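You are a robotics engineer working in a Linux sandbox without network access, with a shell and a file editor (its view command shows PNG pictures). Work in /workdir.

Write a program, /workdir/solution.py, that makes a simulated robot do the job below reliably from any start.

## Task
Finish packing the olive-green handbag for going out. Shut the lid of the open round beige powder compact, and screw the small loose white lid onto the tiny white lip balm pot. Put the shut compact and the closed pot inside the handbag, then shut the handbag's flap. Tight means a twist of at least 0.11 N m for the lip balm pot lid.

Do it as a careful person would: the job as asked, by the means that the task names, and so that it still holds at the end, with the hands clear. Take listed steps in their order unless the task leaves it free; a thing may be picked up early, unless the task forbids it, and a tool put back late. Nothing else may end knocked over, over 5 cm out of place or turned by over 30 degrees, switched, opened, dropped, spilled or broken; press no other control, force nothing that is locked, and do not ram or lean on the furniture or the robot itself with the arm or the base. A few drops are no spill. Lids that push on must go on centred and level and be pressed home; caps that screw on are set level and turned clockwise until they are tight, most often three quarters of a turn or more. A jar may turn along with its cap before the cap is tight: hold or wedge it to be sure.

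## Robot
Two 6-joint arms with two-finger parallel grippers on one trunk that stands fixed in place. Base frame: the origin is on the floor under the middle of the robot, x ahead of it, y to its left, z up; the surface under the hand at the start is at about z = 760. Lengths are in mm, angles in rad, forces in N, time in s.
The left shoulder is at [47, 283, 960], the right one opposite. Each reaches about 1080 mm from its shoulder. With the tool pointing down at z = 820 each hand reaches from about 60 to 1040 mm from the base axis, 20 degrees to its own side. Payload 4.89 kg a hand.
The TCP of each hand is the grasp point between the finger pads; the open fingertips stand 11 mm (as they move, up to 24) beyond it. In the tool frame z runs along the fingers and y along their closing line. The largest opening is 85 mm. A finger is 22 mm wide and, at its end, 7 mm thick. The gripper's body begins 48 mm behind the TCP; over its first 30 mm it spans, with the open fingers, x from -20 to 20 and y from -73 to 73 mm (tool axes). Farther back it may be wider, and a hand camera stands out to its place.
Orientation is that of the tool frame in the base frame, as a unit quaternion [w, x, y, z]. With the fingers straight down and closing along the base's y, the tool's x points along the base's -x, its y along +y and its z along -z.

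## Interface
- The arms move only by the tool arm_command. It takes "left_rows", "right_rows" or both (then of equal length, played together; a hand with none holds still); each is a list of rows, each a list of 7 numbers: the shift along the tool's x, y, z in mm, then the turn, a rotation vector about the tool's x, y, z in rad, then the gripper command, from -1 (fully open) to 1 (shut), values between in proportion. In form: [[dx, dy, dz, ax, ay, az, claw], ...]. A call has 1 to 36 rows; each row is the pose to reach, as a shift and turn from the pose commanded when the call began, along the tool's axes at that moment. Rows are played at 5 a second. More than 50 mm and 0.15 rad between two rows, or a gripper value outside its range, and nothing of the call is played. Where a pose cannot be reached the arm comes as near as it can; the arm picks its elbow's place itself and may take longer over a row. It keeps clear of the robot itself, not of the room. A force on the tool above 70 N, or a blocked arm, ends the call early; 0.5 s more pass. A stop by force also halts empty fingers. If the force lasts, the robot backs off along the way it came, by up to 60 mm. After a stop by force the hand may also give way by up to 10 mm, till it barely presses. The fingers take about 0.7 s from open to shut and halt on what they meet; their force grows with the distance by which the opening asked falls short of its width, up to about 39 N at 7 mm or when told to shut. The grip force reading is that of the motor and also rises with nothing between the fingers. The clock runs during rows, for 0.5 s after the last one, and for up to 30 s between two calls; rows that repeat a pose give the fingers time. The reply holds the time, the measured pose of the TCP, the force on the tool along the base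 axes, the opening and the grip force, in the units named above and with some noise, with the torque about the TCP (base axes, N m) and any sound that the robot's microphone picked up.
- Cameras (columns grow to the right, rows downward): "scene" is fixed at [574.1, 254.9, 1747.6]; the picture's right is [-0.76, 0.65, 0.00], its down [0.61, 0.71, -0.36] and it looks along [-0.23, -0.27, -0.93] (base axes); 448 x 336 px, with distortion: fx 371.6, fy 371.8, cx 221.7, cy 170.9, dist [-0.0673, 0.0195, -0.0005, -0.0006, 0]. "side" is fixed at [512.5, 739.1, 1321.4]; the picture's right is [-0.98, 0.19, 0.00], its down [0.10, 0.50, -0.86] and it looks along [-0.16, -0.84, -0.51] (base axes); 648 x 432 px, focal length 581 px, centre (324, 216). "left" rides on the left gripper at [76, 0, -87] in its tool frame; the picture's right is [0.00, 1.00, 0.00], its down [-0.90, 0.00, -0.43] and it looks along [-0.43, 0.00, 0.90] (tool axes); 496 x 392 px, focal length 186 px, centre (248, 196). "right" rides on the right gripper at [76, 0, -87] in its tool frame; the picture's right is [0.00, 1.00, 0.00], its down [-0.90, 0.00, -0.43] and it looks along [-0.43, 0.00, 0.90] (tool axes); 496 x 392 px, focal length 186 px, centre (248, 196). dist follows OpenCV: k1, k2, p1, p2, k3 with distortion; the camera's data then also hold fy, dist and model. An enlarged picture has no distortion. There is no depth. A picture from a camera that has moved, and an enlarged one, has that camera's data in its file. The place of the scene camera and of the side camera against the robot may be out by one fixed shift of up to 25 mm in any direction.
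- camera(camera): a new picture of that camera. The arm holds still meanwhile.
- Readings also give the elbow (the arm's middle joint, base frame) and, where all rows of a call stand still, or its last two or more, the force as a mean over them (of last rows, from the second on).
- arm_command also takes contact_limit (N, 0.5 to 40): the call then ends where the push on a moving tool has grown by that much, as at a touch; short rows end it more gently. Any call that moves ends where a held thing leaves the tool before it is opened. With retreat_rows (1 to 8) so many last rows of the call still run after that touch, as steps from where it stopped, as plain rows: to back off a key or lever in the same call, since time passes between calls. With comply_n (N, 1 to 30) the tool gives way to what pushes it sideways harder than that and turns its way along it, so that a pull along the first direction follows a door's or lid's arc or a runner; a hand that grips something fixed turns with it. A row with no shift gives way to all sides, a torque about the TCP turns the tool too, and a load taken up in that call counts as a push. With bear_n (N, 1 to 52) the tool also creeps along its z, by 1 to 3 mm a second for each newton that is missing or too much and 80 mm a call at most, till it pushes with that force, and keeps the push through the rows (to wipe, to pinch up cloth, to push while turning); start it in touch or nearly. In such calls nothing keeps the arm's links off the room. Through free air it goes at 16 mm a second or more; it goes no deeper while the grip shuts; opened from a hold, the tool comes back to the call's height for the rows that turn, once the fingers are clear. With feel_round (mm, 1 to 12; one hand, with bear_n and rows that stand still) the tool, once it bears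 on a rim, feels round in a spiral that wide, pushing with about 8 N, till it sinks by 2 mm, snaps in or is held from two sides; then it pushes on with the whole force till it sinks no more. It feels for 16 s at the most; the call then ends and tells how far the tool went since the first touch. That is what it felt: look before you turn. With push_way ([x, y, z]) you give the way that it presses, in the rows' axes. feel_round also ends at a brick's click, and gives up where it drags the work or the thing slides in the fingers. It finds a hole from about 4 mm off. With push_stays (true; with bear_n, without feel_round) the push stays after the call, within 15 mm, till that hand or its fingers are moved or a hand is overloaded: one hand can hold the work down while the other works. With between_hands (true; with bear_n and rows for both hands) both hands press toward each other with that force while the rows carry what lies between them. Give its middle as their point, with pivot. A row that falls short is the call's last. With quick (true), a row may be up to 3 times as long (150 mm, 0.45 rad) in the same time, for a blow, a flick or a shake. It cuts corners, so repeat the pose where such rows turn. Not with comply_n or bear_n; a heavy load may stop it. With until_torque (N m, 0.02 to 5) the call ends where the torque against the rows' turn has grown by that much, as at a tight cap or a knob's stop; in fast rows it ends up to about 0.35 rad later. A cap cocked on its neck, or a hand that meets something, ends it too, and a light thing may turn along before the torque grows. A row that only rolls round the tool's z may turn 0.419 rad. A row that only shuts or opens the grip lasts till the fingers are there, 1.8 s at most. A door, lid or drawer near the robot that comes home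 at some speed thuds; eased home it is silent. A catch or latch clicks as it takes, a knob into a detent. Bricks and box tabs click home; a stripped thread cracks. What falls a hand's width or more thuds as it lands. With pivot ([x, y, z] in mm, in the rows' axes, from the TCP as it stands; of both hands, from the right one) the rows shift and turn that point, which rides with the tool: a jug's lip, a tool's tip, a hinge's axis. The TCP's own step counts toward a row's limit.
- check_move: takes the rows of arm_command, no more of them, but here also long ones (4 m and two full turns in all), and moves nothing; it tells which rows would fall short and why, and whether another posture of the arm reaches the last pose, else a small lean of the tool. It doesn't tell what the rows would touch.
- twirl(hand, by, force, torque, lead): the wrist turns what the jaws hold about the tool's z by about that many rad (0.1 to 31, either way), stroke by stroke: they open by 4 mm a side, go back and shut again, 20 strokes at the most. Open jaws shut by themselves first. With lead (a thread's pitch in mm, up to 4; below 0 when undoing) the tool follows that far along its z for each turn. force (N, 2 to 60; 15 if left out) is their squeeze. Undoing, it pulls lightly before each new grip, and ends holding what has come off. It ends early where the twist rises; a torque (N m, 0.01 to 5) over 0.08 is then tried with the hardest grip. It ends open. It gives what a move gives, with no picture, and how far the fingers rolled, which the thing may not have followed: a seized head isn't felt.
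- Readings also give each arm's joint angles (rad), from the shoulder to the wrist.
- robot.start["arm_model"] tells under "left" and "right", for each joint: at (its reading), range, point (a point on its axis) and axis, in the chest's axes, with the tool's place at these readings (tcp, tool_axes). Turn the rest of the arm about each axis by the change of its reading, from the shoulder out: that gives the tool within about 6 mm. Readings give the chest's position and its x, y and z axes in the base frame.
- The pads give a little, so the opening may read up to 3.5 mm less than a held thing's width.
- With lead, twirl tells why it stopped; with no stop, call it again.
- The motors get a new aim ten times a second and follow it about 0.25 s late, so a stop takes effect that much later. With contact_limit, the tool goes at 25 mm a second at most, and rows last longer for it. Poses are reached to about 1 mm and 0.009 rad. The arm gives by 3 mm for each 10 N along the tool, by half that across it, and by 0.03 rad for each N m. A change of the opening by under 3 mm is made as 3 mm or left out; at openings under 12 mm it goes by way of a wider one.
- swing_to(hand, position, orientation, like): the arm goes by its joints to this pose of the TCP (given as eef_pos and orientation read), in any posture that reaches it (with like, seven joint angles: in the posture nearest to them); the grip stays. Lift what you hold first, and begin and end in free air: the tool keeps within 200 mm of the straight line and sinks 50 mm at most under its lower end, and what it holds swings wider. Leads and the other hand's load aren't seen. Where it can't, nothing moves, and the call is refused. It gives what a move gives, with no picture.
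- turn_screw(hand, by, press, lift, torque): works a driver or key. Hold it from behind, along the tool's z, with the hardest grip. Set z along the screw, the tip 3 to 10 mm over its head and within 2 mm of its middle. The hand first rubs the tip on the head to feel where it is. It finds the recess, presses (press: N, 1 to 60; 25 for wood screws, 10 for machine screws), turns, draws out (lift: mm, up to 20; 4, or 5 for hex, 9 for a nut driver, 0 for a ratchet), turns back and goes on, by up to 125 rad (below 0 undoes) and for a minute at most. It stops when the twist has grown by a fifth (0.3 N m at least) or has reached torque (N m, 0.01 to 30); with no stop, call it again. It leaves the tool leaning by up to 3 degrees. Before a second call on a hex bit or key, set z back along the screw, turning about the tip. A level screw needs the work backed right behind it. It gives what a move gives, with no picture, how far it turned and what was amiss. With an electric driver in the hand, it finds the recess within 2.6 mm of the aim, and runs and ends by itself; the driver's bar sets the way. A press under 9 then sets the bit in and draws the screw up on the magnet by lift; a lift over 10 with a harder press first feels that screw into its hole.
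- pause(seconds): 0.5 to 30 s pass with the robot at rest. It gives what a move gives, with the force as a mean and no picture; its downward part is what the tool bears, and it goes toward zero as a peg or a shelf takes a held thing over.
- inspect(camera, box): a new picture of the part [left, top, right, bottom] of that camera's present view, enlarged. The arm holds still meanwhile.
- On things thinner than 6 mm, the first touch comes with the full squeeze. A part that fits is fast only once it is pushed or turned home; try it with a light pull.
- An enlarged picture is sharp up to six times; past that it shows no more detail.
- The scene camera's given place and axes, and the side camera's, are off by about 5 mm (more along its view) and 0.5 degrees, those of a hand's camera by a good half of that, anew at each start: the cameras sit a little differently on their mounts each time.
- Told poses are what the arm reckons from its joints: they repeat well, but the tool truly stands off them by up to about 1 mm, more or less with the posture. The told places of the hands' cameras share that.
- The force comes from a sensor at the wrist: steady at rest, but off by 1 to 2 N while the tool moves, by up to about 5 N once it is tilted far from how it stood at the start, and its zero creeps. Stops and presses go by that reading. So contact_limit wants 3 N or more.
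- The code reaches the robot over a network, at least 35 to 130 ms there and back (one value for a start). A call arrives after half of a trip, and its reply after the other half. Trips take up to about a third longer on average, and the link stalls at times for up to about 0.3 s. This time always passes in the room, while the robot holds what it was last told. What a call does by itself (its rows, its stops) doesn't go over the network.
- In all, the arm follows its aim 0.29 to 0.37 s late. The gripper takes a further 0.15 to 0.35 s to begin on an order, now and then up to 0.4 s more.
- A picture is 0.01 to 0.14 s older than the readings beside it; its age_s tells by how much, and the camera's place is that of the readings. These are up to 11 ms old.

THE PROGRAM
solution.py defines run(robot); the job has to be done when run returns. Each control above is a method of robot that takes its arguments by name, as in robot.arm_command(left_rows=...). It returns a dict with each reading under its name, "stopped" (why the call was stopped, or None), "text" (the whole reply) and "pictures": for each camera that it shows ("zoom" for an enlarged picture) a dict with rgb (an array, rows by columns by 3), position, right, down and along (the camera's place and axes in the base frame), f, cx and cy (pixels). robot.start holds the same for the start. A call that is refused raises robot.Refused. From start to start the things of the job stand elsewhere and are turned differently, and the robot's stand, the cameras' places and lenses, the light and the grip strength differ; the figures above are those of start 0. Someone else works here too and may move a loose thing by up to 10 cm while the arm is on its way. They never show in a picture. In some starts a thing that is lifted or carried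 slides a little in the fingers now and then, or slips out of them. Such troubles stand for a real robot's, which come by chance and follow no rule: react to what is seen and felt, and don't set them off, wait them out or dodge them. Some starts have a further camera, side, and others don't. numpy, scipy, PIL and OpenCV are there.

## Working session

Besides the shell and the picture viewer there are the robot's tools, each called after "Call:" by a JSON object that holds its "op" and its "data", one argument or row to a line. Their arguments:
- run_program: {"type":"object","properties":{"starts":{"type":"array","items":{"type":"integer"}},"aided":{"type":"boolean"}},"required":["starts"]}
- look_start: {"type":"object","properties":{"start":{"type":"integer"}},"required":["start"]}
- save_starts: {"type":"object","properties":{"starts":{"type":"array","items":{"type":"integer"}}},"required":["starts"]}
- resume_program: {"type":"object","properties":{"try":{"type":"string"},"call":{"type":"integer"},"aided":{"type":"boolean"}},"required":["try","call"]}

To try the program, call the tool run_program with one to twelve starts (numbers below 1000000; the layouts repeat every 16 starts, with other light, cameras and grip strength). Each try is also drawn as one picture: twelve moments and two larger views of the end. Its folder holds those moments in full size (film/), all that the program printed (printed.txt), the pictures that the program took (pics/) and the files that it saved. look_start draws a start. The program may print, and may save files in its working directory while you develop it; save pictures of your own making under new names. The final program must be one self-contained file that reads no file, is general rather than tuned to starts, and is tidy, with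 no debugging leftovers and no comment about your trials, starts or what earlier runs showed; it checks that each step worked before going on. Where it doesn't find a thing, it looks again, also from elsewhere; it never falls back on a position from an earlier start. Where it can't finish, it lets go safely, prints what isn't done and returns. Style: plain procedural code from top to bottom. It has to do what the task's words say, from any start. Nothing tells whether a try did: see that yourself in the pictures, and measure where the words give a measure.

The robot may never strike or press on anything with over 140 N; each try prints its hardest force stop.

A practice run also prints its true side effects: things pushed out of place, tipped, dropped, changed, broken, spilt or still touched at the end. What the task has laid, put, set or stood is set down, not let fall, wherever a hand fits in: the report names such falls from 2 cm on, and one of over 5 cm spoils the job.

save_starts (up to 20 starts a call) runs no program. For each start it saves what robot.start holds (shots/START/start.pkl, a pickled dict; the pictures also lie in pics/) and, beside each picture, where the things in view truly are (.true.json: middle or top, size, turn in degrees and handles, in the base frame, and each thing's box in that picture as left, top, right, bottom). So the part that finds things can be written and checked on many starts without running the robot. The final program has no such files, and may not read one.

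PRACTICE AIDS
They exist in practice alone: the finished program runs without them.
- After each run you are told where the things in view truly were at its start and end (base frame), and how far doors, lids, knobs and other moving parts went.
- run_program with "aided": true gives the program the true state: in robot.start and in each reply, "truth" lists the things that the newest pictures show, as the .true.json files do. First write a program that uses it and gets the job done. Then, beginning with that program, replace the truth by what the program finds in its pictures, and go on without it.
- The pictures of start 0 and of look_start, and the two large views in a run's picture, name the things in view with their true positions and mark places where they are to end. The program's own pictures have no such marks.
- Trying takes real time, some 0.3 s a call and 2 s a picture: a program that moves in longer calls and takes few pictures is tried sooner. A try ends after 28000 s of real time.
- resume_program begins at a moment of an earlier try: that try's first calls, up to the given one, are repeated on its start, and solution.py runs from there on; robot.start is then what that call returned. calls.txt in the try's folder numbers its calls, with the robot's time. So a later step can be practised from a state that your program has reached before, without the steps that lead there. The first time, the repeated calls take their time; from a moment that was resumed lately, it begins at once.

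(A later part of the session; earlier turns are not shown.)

Call:
{"op": "run_program", "data": {
  "starts": [20,21,22,23,24,25,26,27,28,29,30,31],
  "aided": true
}}

```text
start 20: the program ran to its end; ended at 69 s after 49 calls; force stops 0; side effects: none; picture: runs/013_start20/film.png
truly, at the start (base frame, mm): beige compact lid middle [479.0, -153.0, 804.0], turned to 100.1 degrees (shut 0.0, open 120.0); lip balm pot middle [428.0, -88.0, 771.0], turned -3.0 degrees; olive handbag top [569.0, 96.0, 766.0], turned 51.0 degrees; powder compact middle [467.0, -195.0, 766.0], turned -15.0 degrees; olive handbag flap middle [490.0, 161.0, 951.0], turned to 150.0 degrees (shut 0.0, open 150.0); olive handbag middle [569.0, 96.0, 830.0], turned 51.0 degrees
truly, at the end (base frame, mm): beige compact lid middle [479.0, -153.0, 804.0], turned to 100.1 degrees (shut 0.0, open 120.0); lip balm pot middle [428.0, -88.0, 771.0], turned -3.0 degrees; olive handbag top [569.0, 96.0, 766.0], turned 51.0 degrees; powder compact middle [467.0, -195.0, 766.0], turned -15.0 degrees; olive handbag flap middle [490.0, 161.0, 951.0], turned to 150.0 degrees (shut 0.0, open 150.0); nude eyeshadow palette lid middle [610.0, -190.0, 771.0], turned to -0.0 degrees (shut 0.0, open 120.0); nude eyeshadow palette middle [610.0, -190.0, 764.0], turned -98.0 degrees; highlighter box middle [590.0, -80.0, 764.0], turned -48.0 degrees; thin bangle middle [645.0, -295.0, 762.0], turned 120.0 degrees; makeup brush middle [520.0, -440.0, 776.0], turned 94.0 degrees; lip balm pot lid middle [310.0, -40.0, 765.0], turned 90.0 degrees; binder clip lever middle [674.0, -81.0, 768.0], turned to -0.0 degrees (shut 0.0, open 41.0); binder clip middle [675.0, -83.0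, 764.0], turned -170.0 degrees; makeup brush middle [585.0, -440.0, 776.0], turned 87.0 degrees; rose eyeshadow palette lid middle [735.0, -185.0, 771.0], turned to -0.0 degrees (shut 0.0, open 120.0); rose eyeshadow palette middle [735.0, -185.0, 764.0], turned -86.0 degrees
truly, parts that move: beige compact lid turns from 0 (shut) to 120 (open) degrees: 100.1 at the start, 100.1 to 100.1 on the way, 100.1 at the end; olive handbag flap turns from 0 (shut) to 150 (open) degrees: 150 at the start, 150 to 150 on the way, 150 at the end; nude eyeshadow palette lid turns from 0 (shut) to 120 (open) degrees: -0 at the start, -0 to -0 on the way, -0 at the end; binder clip lever turns from 0 (shut) to 41 (open) degrees: -0 at the start, -0 to -0 on the way, -0 at the end; rose eyeshadow palette lid turns from 0 (shut) to 120 (open) degrees: -0 at the start, -0 to -0 on the way, -0 at the end

start 21: the program ran to its end; ended at 69 s after 48 calls; force stops 0; side effects: none; picture: runs/013_start21/film.png
truly, at the start (base frame, mm): beige compact lid middle [528.0, -153.0, 804.0], turned to 100.1 degrees (shut 0.0, open 120.0); lip balm pot middle [324.0, -108.0, 771.0], turned -91.0 degrees; olive handbag top [593.0, 214.0, 766.0], turned -155.0 degrees; powder compact middle [489.0, -173.0, 766.0], turned -63.0 degrees; olive handbag flap middle [637.0, 121.0, 950.0], turned to 150.0 degrees (shut 0.0, open 150.0); nude eyeshadow palette lid middle [660.0, -190.0, 771.0], turned to -0.0 degrees (shut 0.0, open 120.0); nude eyeshadow palette middle [660.0, -190.0, 764.0], turned -98.0 degrees; olive handbag middle [593.0, 214.0, 830.0], turned -155.0 degrees; highlighter box middle [640.0, -80.0, 764.0], turned -48.0 degrees
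truly, at the end (base frame, mm): beige compact lid middle [528.0, -153.0, 804.0], turned to 100.1 degrees (shut 0.0, open 120.0); lip balm pot middle [324.0, -108.0, 771.0], turned -91.0 degrees; olive handbag top [593.0, 214.0, 766.0], turned -155.0 degrees; powder compact middle [489.0, -173.0, 766.0], turned -63.0 degrees; olive handbag flap middle [637.0, 121.0, 950.0], turned to 150.0 degrees (shut 0.0, open 150.0); nude eyeshadow palette lid middle [660.0, -190.0, 771.0], turned to -0.0 degrees (shut 0.0, open 120.0); nude eyeshadow palette middle [660.0, -190.0, 764.0], turned -98.0 degrees; highlighter box middle [640.0, -80.0, 764.0], turned -48.0 degrees; lip balm pot lid middle [360.0, -40.0, 765.0], turned 90.0 degrees; thin bangle middle [695.0, -295.0, 762.0], turned 120.0 degrees; makeup brush middle [570.0, -440.0, 776.0], turned 94.0 degrees; binder clip lever middle [724.0, -81.0, 768.0], turned to -0.0 degrees (shut 0.0, open 41.0); makeup brush middle [635.0, -440.0, 776.0], turned 87.0 degrees; rose eyeshadow palette lid middle [785.0, -185.0, 771.0], turned to -0.0 degrees (shut 0.0, open 120.0); rose eyeshadow palette middle [785.0, -185.0, 764.0], turned -86.0 degrees; pink compact lid middle [740.0, -385.0, 777.0], turned to -0.0 degrees (shut 0.0, open 120.0)
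truly, parts that move: beige compact lid turns from 0 (shut) to 120 (open) degrees: 100.1 at the start, 100.1 to 100.1 on the way, 100.1 at the end; olive handbag flap turns from 0 (shut) to 150 (open) degrees: 150 at the start, 150 to 150 on the way, 150 at the end; nude eyeshadow palette lid turns from 0 (shut) to 120 (open) degrees: -0 at the start, -0 to -0 on the way, -0 at the end; desk fan vanes turns from 0 (shut) to 180 (open) degrees: -0 at the start, -0 to -0 on the way, -0 at the end; binder clip lever turns from 0 (shut) to 41 (open) degrees: -0 at the start, -0 to -0 on the way, -0 at the end; rose eyeshadow palette lid turns from 0 (shut) to 120 (open) degrees: -0 at the start, -0 to -0 on the way, -0 at the end; pink compact lid turns from 0 (shut) to 120 (open) degrees: -0 at the start, -0 to -0 on the way, -0 at the end

start 22: the program ran to its end; ended at 74 s after 49 calls; force stops 0; side effects: none; picture: runs/013_start22/film.png
truly, at the start (base frame, mm): beige compact lid middle [284.0, -269.0, 804.0], turned to 100.1 degrees (shut 0.0, open 120.0); lip balm pot middle [528.0, -270.0, 771.0], turned -161.0 degrees; olive handbag top [564.0, 156.0, 766.0], turned 81.0 degrees; powder compact middle [310.0, -234.0, 766.0], turned 143.0 degrees; olive handbag flap middle [463.0, 171.0, 951.0], turned to 150.0 degrees (shut 0.0, open 150.0); olive handbag middle [564.0, 156.0, 830.0], turned 81.0 degrees
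truly, at the end (base frame, mm): beige compact lid middle [284.0, -269.0, 804.0], turned to 100.1 degrees (shut 0.0, open 120.0); lip balm pot middle [528.0, -270.0, 771.0], turned -161.0 degrees; olive handbag top [564.0, 156.0, 766.0], turned 81.0 degrees; powder compact middle [310.0, -234.0, 766.0], turned 143.0 degrees; olive handbag flap middle [463.0, 171.0, 951.0], turned to 150.0 degrees (shut 0.0, open 150.0); lip balm pot lid middle [310.0, -40.0, 765.0], turned 90.0 degrees; makeup brush middle [520.0, -440.0, 776.0], turned 94.0 degrees; nude eyeshadow palette lid middle [610.0, -190.0, 771.0], turned to -0.0 degrees (shut 0.0, open 120.0); nude eyeshadow palette middle [610.0, -190.0, 764.0], turned -98.0 degrees; highlighter box middle [590.0, -80.0, 764.0], turned -48.0 degrees; makeup brush middle [585.0, -440.0, 776.0], turned 87.0 degrees; thin bangle middle [645.0, -295.0, 762.0], turned 120.0 degrees; binder clip lever middle [674.0, -81.0, 768.0], turned to -0.0 degrees (shut 0.0, open 41.0); binder clip middle [675.0, -83.0, 764.0], turned -170.0 degrees; pink compact lid middle [690.0, -385.0, 777.0], turned to -0.0 degrees (shut 0.0, open 120.0); powder compact middle [690.0, -385.0, 766.0], turned -95.0 degrees
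truly, parts that move: beige compact lid turns from 0 (shut) to 120 (open) degrees: 100.1 at the start, 100.1 to 100.1 on the way, 100.1 at the end; olive handbag flap turns from 0 (shut) to 150 (open) degrees: 150 at the start, 150 to 150 on the way, 150 at the end; nude eyeshadow palette lid turns from 0 (shut) to 120 (open) degrees: -0 at the start, -0 to -0 on the way, -0 at the end; binder clip lever turns from 0 (shut) to 41 (open) degrees: -0 at the start, -0 to -0 on the way, -0 at the end; rose eyeshadow palette lid turns from 0 (shut) to 120 (open) degrees: -0 at the start, -0 to -0 on the way, -0 at the end; pink compact lid turns from 0 (shut) to 120 (open) degrees: -0 at the start, -0 to -0 on the way, -0 at the end

start 23: the program ran to its end; ended at 72 s after 49 calls; force stops 0; side effects: none; picture: runs/013_start23/film.png
truly, at the start (base frame, mm): beige compact lid middle [504.0, -79.0, 804.0], turned to 100.1 degrees (shut 0.0, open 120.0); lip balm pot middle [295.0, -69.0, 771.0], turned 98.0 degrees; olive handbag top [372.0, 334.0, 766.0], turned 32.0 degrees; powder compact middle [525.0, -41.0, 766.0], turned 151.0 degrees; olive handbag flap middle [318.0, 421.0, 951.0], turned to 150.0 degrees (shut 0.0, open 150.0); lip balm pot lid middle [360.0, 10.0, 765.0], turned 90.0 degrees; olive handbag middle [372.0, 334.0, 830.0], turned 32.0 degrees; desk fan vanes middle [929.0, 530.0, 1025.0], turned to -0.0 degrees (shut 0.0, open 180.0); kitchen scale tare button middle [574.0, 505.0, 779.0], slid to -0.0 (shut 0.0, open 2.0); highlighter box middle [640.0, -30.0, 764.0], turned -48.0 degrees; index card middle [615.0, 390.0, 760.0], turned -180.0 degrees
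truly, at the end (base frame, mm): beige compact lid middle [504.0, -79.0, 804.0], turned to 100.1 degrees (shut 0.0, open 120.0); lip balm pot middle [295.0, -69.0, 771.0], turned 98.0 degrees; olive handbag top [372.0, 334.0, 766.0], turned 32.0 degrees; powder compact middle [525.0, -41.0, 766.0], turned 151.0 degrees; olive handbag flap middle [318.0, 421.0, 951.0], turned to 150.0 degrees (shut 0.0, open 150.0); highlighter box middle [640.0, -30.0, 764.0], turned -48.0 degrees; nude eyeshadow palette lid middle [660.0, -140.0, 771.0], turned to -0.0 degrees (shut 0.0, open 120.0); nude eyeshadow palette middle [660.0, -140.0, 764.0], turned -98.0 degrees; lip balm pot lid middle [360.0, 10.0, 765.0], turned 90.0 degrees; binder clip lever middle [724.0, -31.0, 768.0], turned to -0.0 degrees (shut 0.0, open 41.0); binder clip middle [725.0, -33.0, 764.0], turned -170.0 degrees; hand cream pot lid middle [795.0, 50.0, 796.0], turned -90.0 degrees; thin bangle middle [695.0, -245.0, 762.0], turned 120.0 degrees; rose eyeshadow palette lid middle [785.0, -135.0, 771.0], turned to -0.0 degrees (shut 0.0, open 120.0); rose eyeshadow palette middle [785.0, -135.0, 764.0], turned -86.0 degrees; hand cream pot middle [795.0, 50.0, 779.0], turned -90.0 degrees
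truly, parts that move: beige compact lid turns from 0 (shut) to 120 (open) degrees: 100.1 at the start, 100.1 to 100.1 on the way, 100.1 at the end; olive handbag flap turns from 0 (shut) to 150 (open) degrees: 150 at the start, 150 to 150 on the way, 150 at the end; desk fan vanes turns from 0 (shut) to 180 (open) degrees: -0 at the start, -0 to -0 on the way, -0 at the end; kitchen scale tare button slides from 0 (shut) to 2 (open) mm: -0 at the start, -0 to -0 on the way, -0 at the end; nude eyeshadow palette lid turns from 0 (shut) to 120 (open) degrees: -0 at the start, -0 to -0 on the way, -0 at the end; binder clip lever turns from 0 (shut) to 41 (open) degrees: -0 at the start, -0 to -0 on the way, -0 at the end; pink compact lid turns from 0 (shut) to 120 (open) degrees: -0 at the start, -0 to -0 on the way, -0 at the end; rose eyeshadow palette lid turns from 0 (shut) to 120 (open) degrees: -0 at the start, -0 to -0 on the way, -0 at the end

start 24: the program ran to its end; ended at 50 s after 40 calls; force stops 0; side effects: none; picture: runs/013_start24/film.png
truly, at the start (base frame, mm): beige compact lid middle [578.0, -121.0, 804.0], turned to 100.1 degrees (shut 0.0, open 120.0); lip balm pot middle [644.0, -204.0, 771.0], turned -82.0 degrees; olive handbag top [437.0, 118.0, 766.0], turned -79.0 degrees; powder compact middle [587.0, -78.0, 766.0], turned 168.0 degrees; olive handbag flap middle [537.0, 138.0, 951.0], turned to 150.0 degrees (shut 0.0, open 150.0); olive handbag middle [437.0, 118.0, 830.0], turned -79.0 degrees; index card middle [665.0, 340.0, 760.0], turned -180.0 degrees
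truly, at the end (base frame, mm): beige compact lid middle [578.0, -121.0, 804.0], turned to 100.1 degrees (shut 0.0, open 120.0); lip balm pot middle [644.0, -204.0, 771.0], turned -82.0 degrees; olive handbag top [437.0, 118.0, 766.0], turned -79.0 degrees; powder compact middle [587.0, -78.0, 766.0], turned 168.0 degrees; olive handbag flap middle [537.0, 138.0, 951.0], turned to 150.0 degrees (shut 0.0, open 150.0); highlighter box middle [690.0, -80.0, 764.0], turned -48.0 degrees; nude eyeshadow palette lid middle [710.0, -190.0, 771.0], turned to -0.0 degrees (shut 0.0, open 120.0); nude eyeshadow palette middle [710.0, -190.0, 764.0], turned -98.0 degrees; lip balm pot lid middle [410.0, -40.0, 765.0], turned 90.0 degrees; binder clip lever middle [774.0, -81.0, 768.0], turned to -0.0 degrees (shut 0.0, open 41.0); binder clip middle [775.0, -83.0, 764.0], turned -170.0 degrees; olive handbag middle [437.0, 118.0, 830.0], turned -79.0 degrees; hand cream pot lid middle [845.0, 0.0, 796.0], turned -90.0 degrees; hand cream pot middle [845.0, 0.0, 779.0], turned -90.0 degrees; rose eyeshadow palette lid middle [835.0, -185.0, 771.0], turned to -0.0 degrees (shut 0.0, open 120.0); thin bangle middle [745.0, -295.0, 762.0], turned 120.0 degrees
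truly, parts that move: beige compact lid turns from 0 (shut) to 120 (open) degrees: 100.1 at the start, 100.1 to 100.1 on the way, 100.1 at the end; olive handbag flap turns from 0 (shut) to 150 (open) degrees: 150 at the start, 150 to 150 on the way, 150 at the end; nude eyeshadow palette lid turns from 0 (shut) to 120 (open) degrees: -0 at the start, -0 to -0 on the way, -0 at the end; binder clip lever turns from 0 (shut) to 41 (open) degrees: -0 at the start, -0 to -0 on the way, -0 at the end; rose eyeshadow palette lid turns from 0 (shut) to 120 (open) degrees: -0 at the start, -0 to -0 on the way, -0 at the end; pink compact lid turns from 0 (shut) to 120 (open) degrees: -0 at the start, -0 to -0 on the way, -0 at the end

start 25: the program ran to its end; ended at 71 s after 49 calls; force stops 0; side effects: none; picture: runs/013_start25/film.png
truly, at the start (base frame, mm): beige compact lid middle [519.0, -161.0, 804.0], turned to 100.1 degrees (shut 0.0, open 120.0); lip balm pot middle [378.0, -286.0, 771.0], turned 177.0 degrees; olive handbag top [600.0, 92.0, 766.0], turned -46.0 degrees; powder compact middle [504.0, -202.0, 766.0], turned -20.0 degrees; olive handbag flap middle [674.0, 163.0, 951.0], turned to 150.0 degrees (shut 0.0, open 150.0); olive handbag middle [600.0, 92.0, 830.0], turned -46.0 degrees; makeup brush middle [635.0, -440.0, 776.0], turned 87.0 degrees; makeup brush middle [570.0, -440.0, 776.0], turned 94.0 degrees; pink compact lid middle [740.0, -385.0, 777.0], turned to -0.0 degrees (shut 0.0, open 120.0); lipstick cap middle [827.0, -343.0, 814.0], turned -90.0 degrees; lipstick cap middle [835.0, -385.0, 814.0], turned -90.0 degrees; thin bangle middle [695.0, -295.0, 762.0], turned 120.0 degrees; lipstick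 cap middle [835.0, -301.0, 814.0], turned -90.0 degrees; powder compact middle [740.0, -385.0, 766.0], turned -95.0 degrees; nude eyeshadow palette lid middle [660.0, -190.0, 771.0], turned to -0.0 degrees (shut 0.0, open 120.0); lipstick middle [827.0, -343.0, 794.0], turned -90.0 degrees
truly, at the end (base frame, mm): beige compact lid middle [519.0, -161.0, 804.0], turned to 100.1 degrees (shut 0.0, open 120.0); lip balm pot middle [324.0, -346.0, 771.0], turned -163.0 degrees; olive handbag top [600.0, 92.0, 766.0], turned -46.0 degrees; powder compact middle [504.0, -202.0, 766.0], turned -20.0 degrees; olive handbag flap middle [674.0, 163.0, 951.0], turned to 150.0 degrees (shut 0.0, open 150.0); nude eyeshadow palette lid middle [660.0, -190.0, 771.0], turned to -0.0 degrees (shut 0.0, open 120.0); nude eyeshadow palette middle [660.0, -190.0, 764.0], turned -98.0 degrees; highlighter box middle [640.0, -80.0, 764.0], turned -48.0 degrees; makeup brush middle [570.0, -440.0, 776.0], turned 94.0 degrees; lip balm pot lid middle [360.0, -40.0, 765.0], turned 90.0 degrees; thin bangle middle [695.0, -295.0, 762.0], turned 120.0 degrees; makeup brush middle [635.0, -440.0, 776.0], turned 87.0 degrees; binder clip lever middle [724.0, -81.0, 768.0], turned to -0.0 degrees (shut 0.0, open 41.0); binder clip middle [725.0, -83.0, 764.0], turned -170.0 degrees; rose eyeshadow palette lid middle [785.0, -185.0, 771.0], turned to -0.0 degrees (shut 0.0, open 120.0); rose eyeshadow palette middle [785.0, -185.0, 764.0], turned -86.0 degrees
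truly, parts that move: beige compact lid turns from 0 (shut) to 120 (open) degrees: 100.1 at the start, 100.1 to 100.1 on the way, 100.1 at the end; olive handbag flap turns from 0 (shut) to 150 (open) degrees: 150 at the start, 150 to 150 on the way, 150 at the end; pink compact lid turns from 0 (shut) to 120 (open) degrees: -0 at the start, -0 to -0 on the way, -0 at the end; nude eyeshadow palette lid turns from 0 (shut) to 120 (open) degrees: -0 at the start, -0 to -0 on the way, -0 at the end; binder clip lever turns from 0 (shut) to 41 (open) degrees: -0 at the start, -0 to -0 on the way, -0 at the end; rose eyeshadow palette lid turns from 0 (shut) to 120 (open) degrees: -0 at the start, -0 to -0 on the way, -0 at the end

start 26: the program ran to its end; ended at 56 s after 44 calls; force stops 0; side effects: none; picture: runs/013_start26/film.png
truly, at the start (base frame, mm): beige compact lid middle [357.0, -255.0, 804.0], turned to 100.1 degrees (shut 0.0, open 120.0); lip balm pot middle [423.0, -124.0, 771.0], turned 71.0 degrees; olive handbag top [405.0, 50.0, 766.0], turned 33.0 degrees; powder compact middle [362.0, -298.0, 766.0], turned 7.0 degrees; olive handbag flap middle [349.0, 135.0, 951.0], turned to 150.0 degrees (shut 0.0, open 150.0); olive handbag middle [405.0, 50.0, 830.0], turned 33.0 degrees; lip balm pot lid middle [310.0, -90.0, 765.0], turned 90.0 degrees
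truly, at the end (base frame, mm): beige compact lid middle [357.0, -255.0, 804.0], turned to 100.1 degrees (shut 0.0, open 120.0); lip balm pot middle [423.0, -124.0, 771.0], turned 71.0 degrees; olive handbag top [405.0, 50.0, 766.0], turned 33.0 degrees; powder compact middle [362.0, -298.0, 766.0], turned 7.0 degrees; olive handbag flap middle [349.0, 135.0, 951.0], turned to 150.0 degrees (shut 0.0, open 150.0); lip balm pot lid middle [310.0, -90.0, 765.0], turned 90.0 degrees; makeup brush middle [520.0, -490.0, 776.0], turned 94.0 degrees; nude eyeshadow palette lid middle [610.0, -240.0, 771.0], turned to -0.0 degrees (shut 0.0, open 120.0); nude eyeshadow palette middle [610.0, -240.0, 764.0], turned -98.0 degrees; makeup brush middle [585.0, -490.0, 776.0], turned 87.0 degrees; highlighter box middle [590.0, -130.0, 764.0], turned -48.0 degrees; thin bangle middle [645.0, -345.0, 762.0], turned 120.0 degrees; olive handbag middle [405.0, 50.0, 830.0], turned 33.0 degrees; pink compact lid middle [690.0, -435.0, 777.0], turned to -0.0 degrees (shut 0.0, open 120.0); binder clip lever middle [674.0, -131.0, 768.0], turned to -0.0 degrees (shut 0.0, open 41.0); powder compact middle [690.0, -435.0, 766.0], turned -95.0 degrees
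truly, parts that move: beige compact lid turns from 0 (shut) to 120 (open) degrees: 100.1 at the start, 100.1 to 100.1 on the way, 100.1 at the end; olive handbag flap turns from 0 (shut) to 150 (open) degrees: 150 at the start, 150 to 150 on the way, 150 at the end; nude eyeshadow palette lid turns from 0 (shut) to 120 (open) degrees: -0 at the start, -0 to -0 on the way, -0 at the end; binder clip lever turns from 0 (shut) to 41 (open) degrees: -0 at the start, -0 to -0 on the way, -0 at the end; rose eyeshadow palette lid turns from 0 (shut) to 120 (open) degrees: -0 at the start, -0 to -0 on the way, -0 at the end; pink compact lid turns from 0 (shut) to 120 (open) degrees: -0 at the start, -0 to -0 on the way, -0 at the end

start 27: the program ran to its end; ended at 68 s after 49 calls; force stops 0; side effects: none; picture: runs/013_start27/film.png
truly, at the start (base frame, mm): beige compact lid middle [325.0, -12.0, 804.0], turned to 100.1 degrees (shut 0.0, open 120.0); lip balm pot middle [313.0, -242.0, 771.0], turned 12.0 degrees; olive handbag top [526.0, 161.0, 766.0], turned 81.0 degrees; powder compact middle [338.0, 30.0, 766.0], turned 162.0 degrees; olive handbag flap middle [425.0, 177.0, 951.0], turned to 150.0 degrees (shut 0.0, open 150.0); nude eyeshadow palette lid middle [610.0, -190.0, 771.0], turned to -0.0 degrees (shut 0.0, open 120.0); nude eyeshadow palette middle [610.0, -190.0, 764.0], turned -98.0 degrees; thin bangle middle [645.0, -295.0, 762.0], turned 120.0 degrees; highlighter box middle [590.0, -80.0, 764.0], turned -48.0 degrees; lipstick cap middle [785.0, -301.0, 814.0], turned -90.0 degrees; rose eyeshadow palette lid middle [735.0, -185.0, 771.0], turned to -0.0 degrees (shut 0.0, open 120.0); binder clip lever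 middle [674.0, -81.0, 768.0], turned to -0.0 degrees (shut 0.0, open 41.0); lipstick cap middle [777.0, -343.0, 814.0], turned -90.0 degrees; rose eyeshadow palette middle [735.0, -185.0, 764.0], turned -86.0 degrees; binder clip middle [675.0, -83.0, 764.0], turned -170.0 degrees; makeup brush middle [585.0, -440.0, 776.0], turned 87.0 degrees
truly, at the end (base frame, mm): beige compact lid middle [327.0, -14.0, 798.0], turned to 120.0 degrees (shut 0.0, open 120.0); lip balm pot middle [313.0, -242.0, 771.0], turned 12.0 degrees; olive handbag top [526.0, 161.0, 766.0], turned 81.0 degrees; powder compact middle [340.0, 38.0, 766.0], turned 166.0 degrees; olive handbag flap middle [425.0, 177.0, 951.0], turned to 150.0 degrees (shut 0.0, open 150.0); lip balm pot lid middle [310.0, -40.0, 765.0], turned 90.0 degrees; olive handbag middle [526.0, 161.0, 830.0], turned 81.0 degrees; highlighter box middle [590.0, -80.0, 764.0], turned -48.0 degrees; nude eyeshadow palette lid middle [610.0, -190.0, 771.0], turned to -0.0 degrees (shut 0.0, open 120.0); binder clip lever middle [674.0, -81.0, 768.0], turned to -0.0 degrees (shut 0.0, open 41.0); nude eyeshadow palette middle [610.0, -190.0, 764.0], turned -98.0 degrees; binder clip middle [675.0, -83.0, 764.0], turned -170.0 degrees; index card middle [565.0, 340.0, 760.0], turned -180.0 degrees; hand cream pot lid middle [745.0, 0.0, 796.0], turned -90.0 degrees; hand cream pot middle [745.0, 0.0, 779.0], turned -90.0 degrees
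truly, parts that move: beige compact lid turns from 0 (shut) to 120 (open) degrees: 100.1 at the start, 100.1 to 120 on the way, 120 at the end; olive handbag flap turns from 0 (shut) to 150 (open) degrees: 150 at the start, 150 to 150 on the way, 150 at the end; nude eyeshadow palette lid turns from 0 (shut) to 120 (open) degrees: -0 at the start, -0 to -0 on the way, -0 at the end; rose eyeshadow palette lid turns from 0 (shut) to 120 (open) degrees: -0 at the start, -0 to -0 on the way, -0 at the end; binder clip lever turns from 0 (shut) to 41 (open) degrees: -0 at the start, -0 to -0 on the way, -0 at the end; pink compact lid turns from 0 (shut) to 120 (open) degrees: -0 at the start, -0 to -0 on the way, -0 at the end

start 28: the program ran to its end; ended at 69 s after 49 calls; force stops 0; side effects: none; picture: runs/013_start28/film.png
truly, at the start (base frame, mm): beige compact lid middle [302.0, -179.0, 804.0], turned to 100.1 degrees (shut 0.0, open 120.0); lip balm pot middle [362.0, 85.0, 771.0], turned -149.0 degrees; olive handbag top [648.0, 182.0, 766.0], turned 97.0 degrees; powder compact middle [329.0, -213.0, 766.0], turned 39.0 degrees; olive handbag flap middle [546.0, 169.0, 950.0], turned to 150.0 degrees (shut 0.0, open 150.0); olive handbag middle [648.0, 182.0, 830.0], turned 97.0 degrees; index card middle [615.0, 340.0, 760.0], turned 180.0 degrees
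truly, at the end (base frame, mm): beige compact lid middle [302.0, -179.0, 804.0], turned to 100.1 degrees (shut 0.0, open 120.0); lip balm pot middle [362.0, 85.0, 771.0], turned -149.0 degrees; olive handbag top [648.0, 182.0, 766.0], turned 97.0 degrees; powder compact middle [329.0, -213.0, 766.0], turned 39.0 degrees; olive handbag flap middle [546.0, 169.0, 950.0], turned to 150.0 degrees (shut 0.0, open 150.0); lip balm pot lid middle [360.0, -40.0, 765.0], turned 90.0 degrees; makeup brush middle [570.0, -440.0, 776.0], turned 94.0 degrees; nude eyeshadow palette lid middle [660.0, -190.0, 771.0], turned to -0.0 degrees (shut 0.0, open 120.0); nude eyeshadow palette middle [660.0, -190.0, 764.0], turned -98.0 degrees; highlighter box middle [640.0, -80.0, 764.0], turned -48.0 degrees; makeup brush middle [635.0, -440.0, 776.0], turned 87.0 degrees; thin bangle middle [695.0, -295.0, 762.0], turned 120.0 degrees; binder clip lever middle [724.0, -81.0, 768.0], turned to -0.0 degrees (shut 0.0, open 41.0)
truly, parts that move: beige compact lid turns from 0 (shut) to 120 (open) degrees: 100.1 at the start, 100.1 to 100.1 on the way, 100.1 at the end; olive handbag flap turns from 0 (shut) to 150 (open) degrees: 150 at the start, 150 to 150 on the way, 150 at the end; desk fan vanes turns from 0 (shut) to 180 (open) degrees: -0 at the start, -0 to -0 on the way, -0 at the end; nude eyeshadow palette lid turns from 0 (shut) to 120 (open) degrees: -0 at the start, -0 to -0 on the way, -0 at the end; binder clip lever turns from 0 (shut) to 41 (open) degrees: -0 at the start, -0 to -0 on the way, -0 at the end; rose eyeshadow palette lid turns from 0 (shut) to 120 (open) degrees: -0 at the start, -0 to -0 on the way, -0 at the end; kitchen scale tare button slides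 from 0 (shut) to 2 (open) mm: -0 at the start, -0 to -0 on the way, -0 at the end

start 29: the program ran to its end; ended at 69 s after 49 calls; force stops 0; side effects: none; picture: runs/013_start29/film.png
truly, at the start (base frame, mm): beige compact lid middle [529.0, -331.0, 804.0], turned to 100.1 degrees (shut 0.0, open 120.0); lip balm pot middle [455.0, -76.0, 771.0], turned 177.0 degrees; olive handbag top [669.0, 167.0, 766.0], turned -176.0 degrees; powder compact middle [500.0, -298.0, 766.0], turned -139.0 degrees; olive handbag flap middle [675.0, 65.0, 951.0], turned to 150.0 degrees (shut 0.0, open 150.0); olive handbag middle [669.0, 167.0, 830.0], turned -176.0 degrees; lip balm pot lid middle [410.0, -40.0, 765.0], turned 90.0 degrees
truly, at the end (base frame, mm): beige compact lid middle [529.0, -331.0, 804.0], turned to 100.1 degrees (shut 0.0, open 120.0); lip balm pot middle [480.0, 18.0, 771.0], turned 178.0 degrees; olive handbag top [669.0, 167.0, 766.0], turned -176.0 degrees; powder compact middle [500.0, -298.0, 766.0], turned -139.0 degrees; olive handbag flap middle [675.0, 65.0, 951.0], turned to 150.0 degrees (shut 0.0, open 150.0); makeup brush middle [620.0, -440.0, 776.0], turned 94.0 degrees; makeup brush middle [685.0, -440.0, 776.0], turned 87.0 degrees; nude eyeshadow palette lid middle [710.0, -190.0, 771.0], turned to -0.0 degrees (shut 0.0, open 120.0); nude eyeshadow palette middle [710.0, -190.0, 764.0], turned -98.0 degrees; thin bangle middle [745.0, -295.0, 762.0], turned 120.0 degrees; lip balm pot lid middle [410.0, -40.0, 765.0], turned 90.0 degrees; highlighter box middle [690.0, -80.0, 764.0], turned -48.0 degrees; pink compact lid middle [790.0, -385.0, 777.0], turned to -0.0 degrees (shut 0.0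, open 120.0); powder compact middle [790.0, -385.0, 766.0], turned -95.0 degrees; binder clip lever middle [774.0, -81.0, 768.0], turned to -0.0 degrees (shut 0.0, open 41.0); rose eyeshadow palette lid middle [835.0, -185.0, 771.0], turned to -0.0 degrees (shut 0.0, open 120.0)
truly, parts that move: beige compact lid turns from 0 (shut) to 120 (open) degrees: 100.1 at the start, 100.1 to 100.1 on the way, 100.1 at the end; olive handbag flap turns from 0 (shut) to 150 (open) degrees: 150 at the start, 150 to 150 on the way, 150 at the end; nude eyeshadow palette lid turns from 0 (shut) to 120 (open) degrees: -0 at the start, -0 to -0 on the way, -0 at the end; binder clip lever turns from 0 (shut) to 41 (open) degrees: -0 at the start, -0 to -0 on the way, -0 at the end; rose eyeshadow palette lid turns from 0 (shut) to 120 (open) degrees: -0 at the start, -0 to -0 on the way, -0 at the end; pink compact lid turns from 0 (shut) to 120 (open) degrees: -0 at the start, -0 to -0 on the way, -0 at the end

start 30: the program ran to its end; ended at 53 s after 40 calls; force stops 0; side effects: none; picture: runs/013_start30/film.png
truly, at the start (base frame, mm): beige compact lid middle [494.0, 37.0, 804.0], turned to 100.1 degrees (shut 0.0, open 120.0); lip balm pot middle [489.0, -256.0, 771.0], turned 156.0 degrees; olive handbag top [568.0, 116.0, 766.0], turned 176.0 degrees; powder compact middle [503.0, -6.0, 766.0], turned 12.0 degrees; olive handbag flap middle [560.0, 14.0, 951.0], turned to 150.0 degrees (shut 0.0, open 150.0); makeup brush middle [620.0, -390.0, 776.0], turned 94.0 degrees
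truly, at the end (base frame, mm): beige compact lid middle [494.0, 37.0, 804.0], turned to 100.1 degrees (shut 0.0, open 120.0); lip balm pot middle [489.0, -256.0, 771.0], turned 156.0 degrees; olive handbag top [568.0, 116.0, 766.0], turned 176.0 degrees; powder compact middle [503.0, -6.0, 766.0], turned 12.0 degrees; olive handbag flap middle [560.0, 14.0, 951.0], turned to 150.0 degrees (shut 0.0, open 150.0); makeup brush middle [620.0, -390.0, 776.0], turned 94.0 degrees; makeup brush middle [685.0, -390.0, 776.0], turned 87.0 degrees; nude eyeshadow palette lid middle [710.0, -140.0, 771.0], turned to -0.0 degrees (shut 0.0, open 120.0); nude eyeshadow palette middle [710.0, -140.0, 764.0], turned -98.0 degrees; thin bangle middle [745.0, -245.0, 762.0], turned 120.0 degrees; lip balm pot lid middle [410.0, 10.0, 765.0], turned 90.0 degrees; highlighter box middle [690.0, -30.0, 764.0], turned -48.0 degrees; pink compact lid middle [790.0, -335.0, 777.0], turned to -0.0 degrees (shut 0.0, open 120.0); powder compact middle [790.0, -335.0, 766.0], turned -95.0 degrees; binder clip lever middle [774.0, -31.0, 768.0], turned to -0.0 degrees (shut 0.0, open 41.0); binder clip middle [775.0, -33.0, 764.0], turned -170.0 degrees
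truly, parts that move: beige compact lid turns from 0 (shut) to 120 (open) degrees: 100.1 at the start, 100.1 to 100.1 on the way, 100.1 at the end; olive handbag flap turns from 0 (shut) to 150 (open) degrees: 150 at the start, 150 to 150 on the way, 150 at the end; nude eyeshadow palette lid turns from 0 (shut) to 120 (open) degrees: -0 at the start, -0 to -0 on the way, -0 at the end; binder clip lever turns from 0 (shut) to 41 (open) degrees: -0 at the start, -0 to -0 on the way, -0 at the end; pink compact lid turns from 0 (shut) to 120 (open) degrees: -0 at the start, -0 to -0 on the way, -0 at the end

start 31: the program ran to its end; ended at 11 s after 20 calls; force stops 0; side effects: none; picture: runs/013_start31/film.png
truly, at the start (base frame, mm): beige compact lid middle [459.0, -130.0, 804.0], turned to 100.1 degrees (shut 0.0, open 120.0); lip balm pot middle [371.0, -93.0, 771.0], turned 21.0 degrees; olive handbag top [360.0, 59.0, 766.0], turned 175.0 degrees; powder compact middle [493.0, -103.0, 766.0], turned 129.0 degrees; olive handbag flap middle [352.0, -43.0, 951.0], turned to 150.0 degrees (shut 0.0, open 150.0); index card middle [565.0, 290.0, 760.0], turned -180.0 degrees; olive handbag middle [360.0, 59.0, 830.0], turned 175.0 degrees; kitchen scale tare button middle [524.0, 405.0, 779.0], slid to -0.0 (shut 0.0, open 2.0); desk fan vanes middle [879.0, 430.0, 1025.0], turned to -0.0 degrees (shut 0.0, open 180.0)
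truly, at the end (base frame, mm): beige compact lid middle [459.0, -130.0, 804.0], turned to 100.1 degrees (shut 0.0, open 120.0); lip balm pot middle [371.0, -93.0, 771.0], turned 21.0 degrees; olive handbag top [360.0, 59.0, 766.0], turned 175.0 degrees; powder compact middle [493.0, -103.0, 766.0], turned 129.0 degrees; olive handbag flap middle [352.0, -43.0, 951.0], turned to 150.0 degrees (shut 0.0, open 150.0); highlighter box middle [590.0, -130.0, 764.0], turned -48.0 degrees; nude eyeshadow palette lid middle [610.0, -240.0, 771.0], turned to -0.0 degrees (shut 0.0, open 120.0)
truly, parts that move: beige compact lid turns from 0 (shut) to 120 (open) degrees: 100.1 at the start, 100.1 to 100.1 on the way, 100.1 at the end; olive handbag flap turns from 0 (shut) to 150 (open) degrees: 150 at the start, 150 to 150 on the way, 150 at the end; kitchen scale tare button slides from 0 (shut) to 2 (open) mm: -0 at the start, -0 to -0 on the way, -0 at the end; desk fan vanes turns from 0 (shut) to 180 (open) degrees: -0 at the start, -0 to -0 on the way, -0 at the end; nude eyeshadow palette lid turns from 0 (shut) to 120 (open) degrees: -0 at the start, -0 to -0 on the way, -0 at the end
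```

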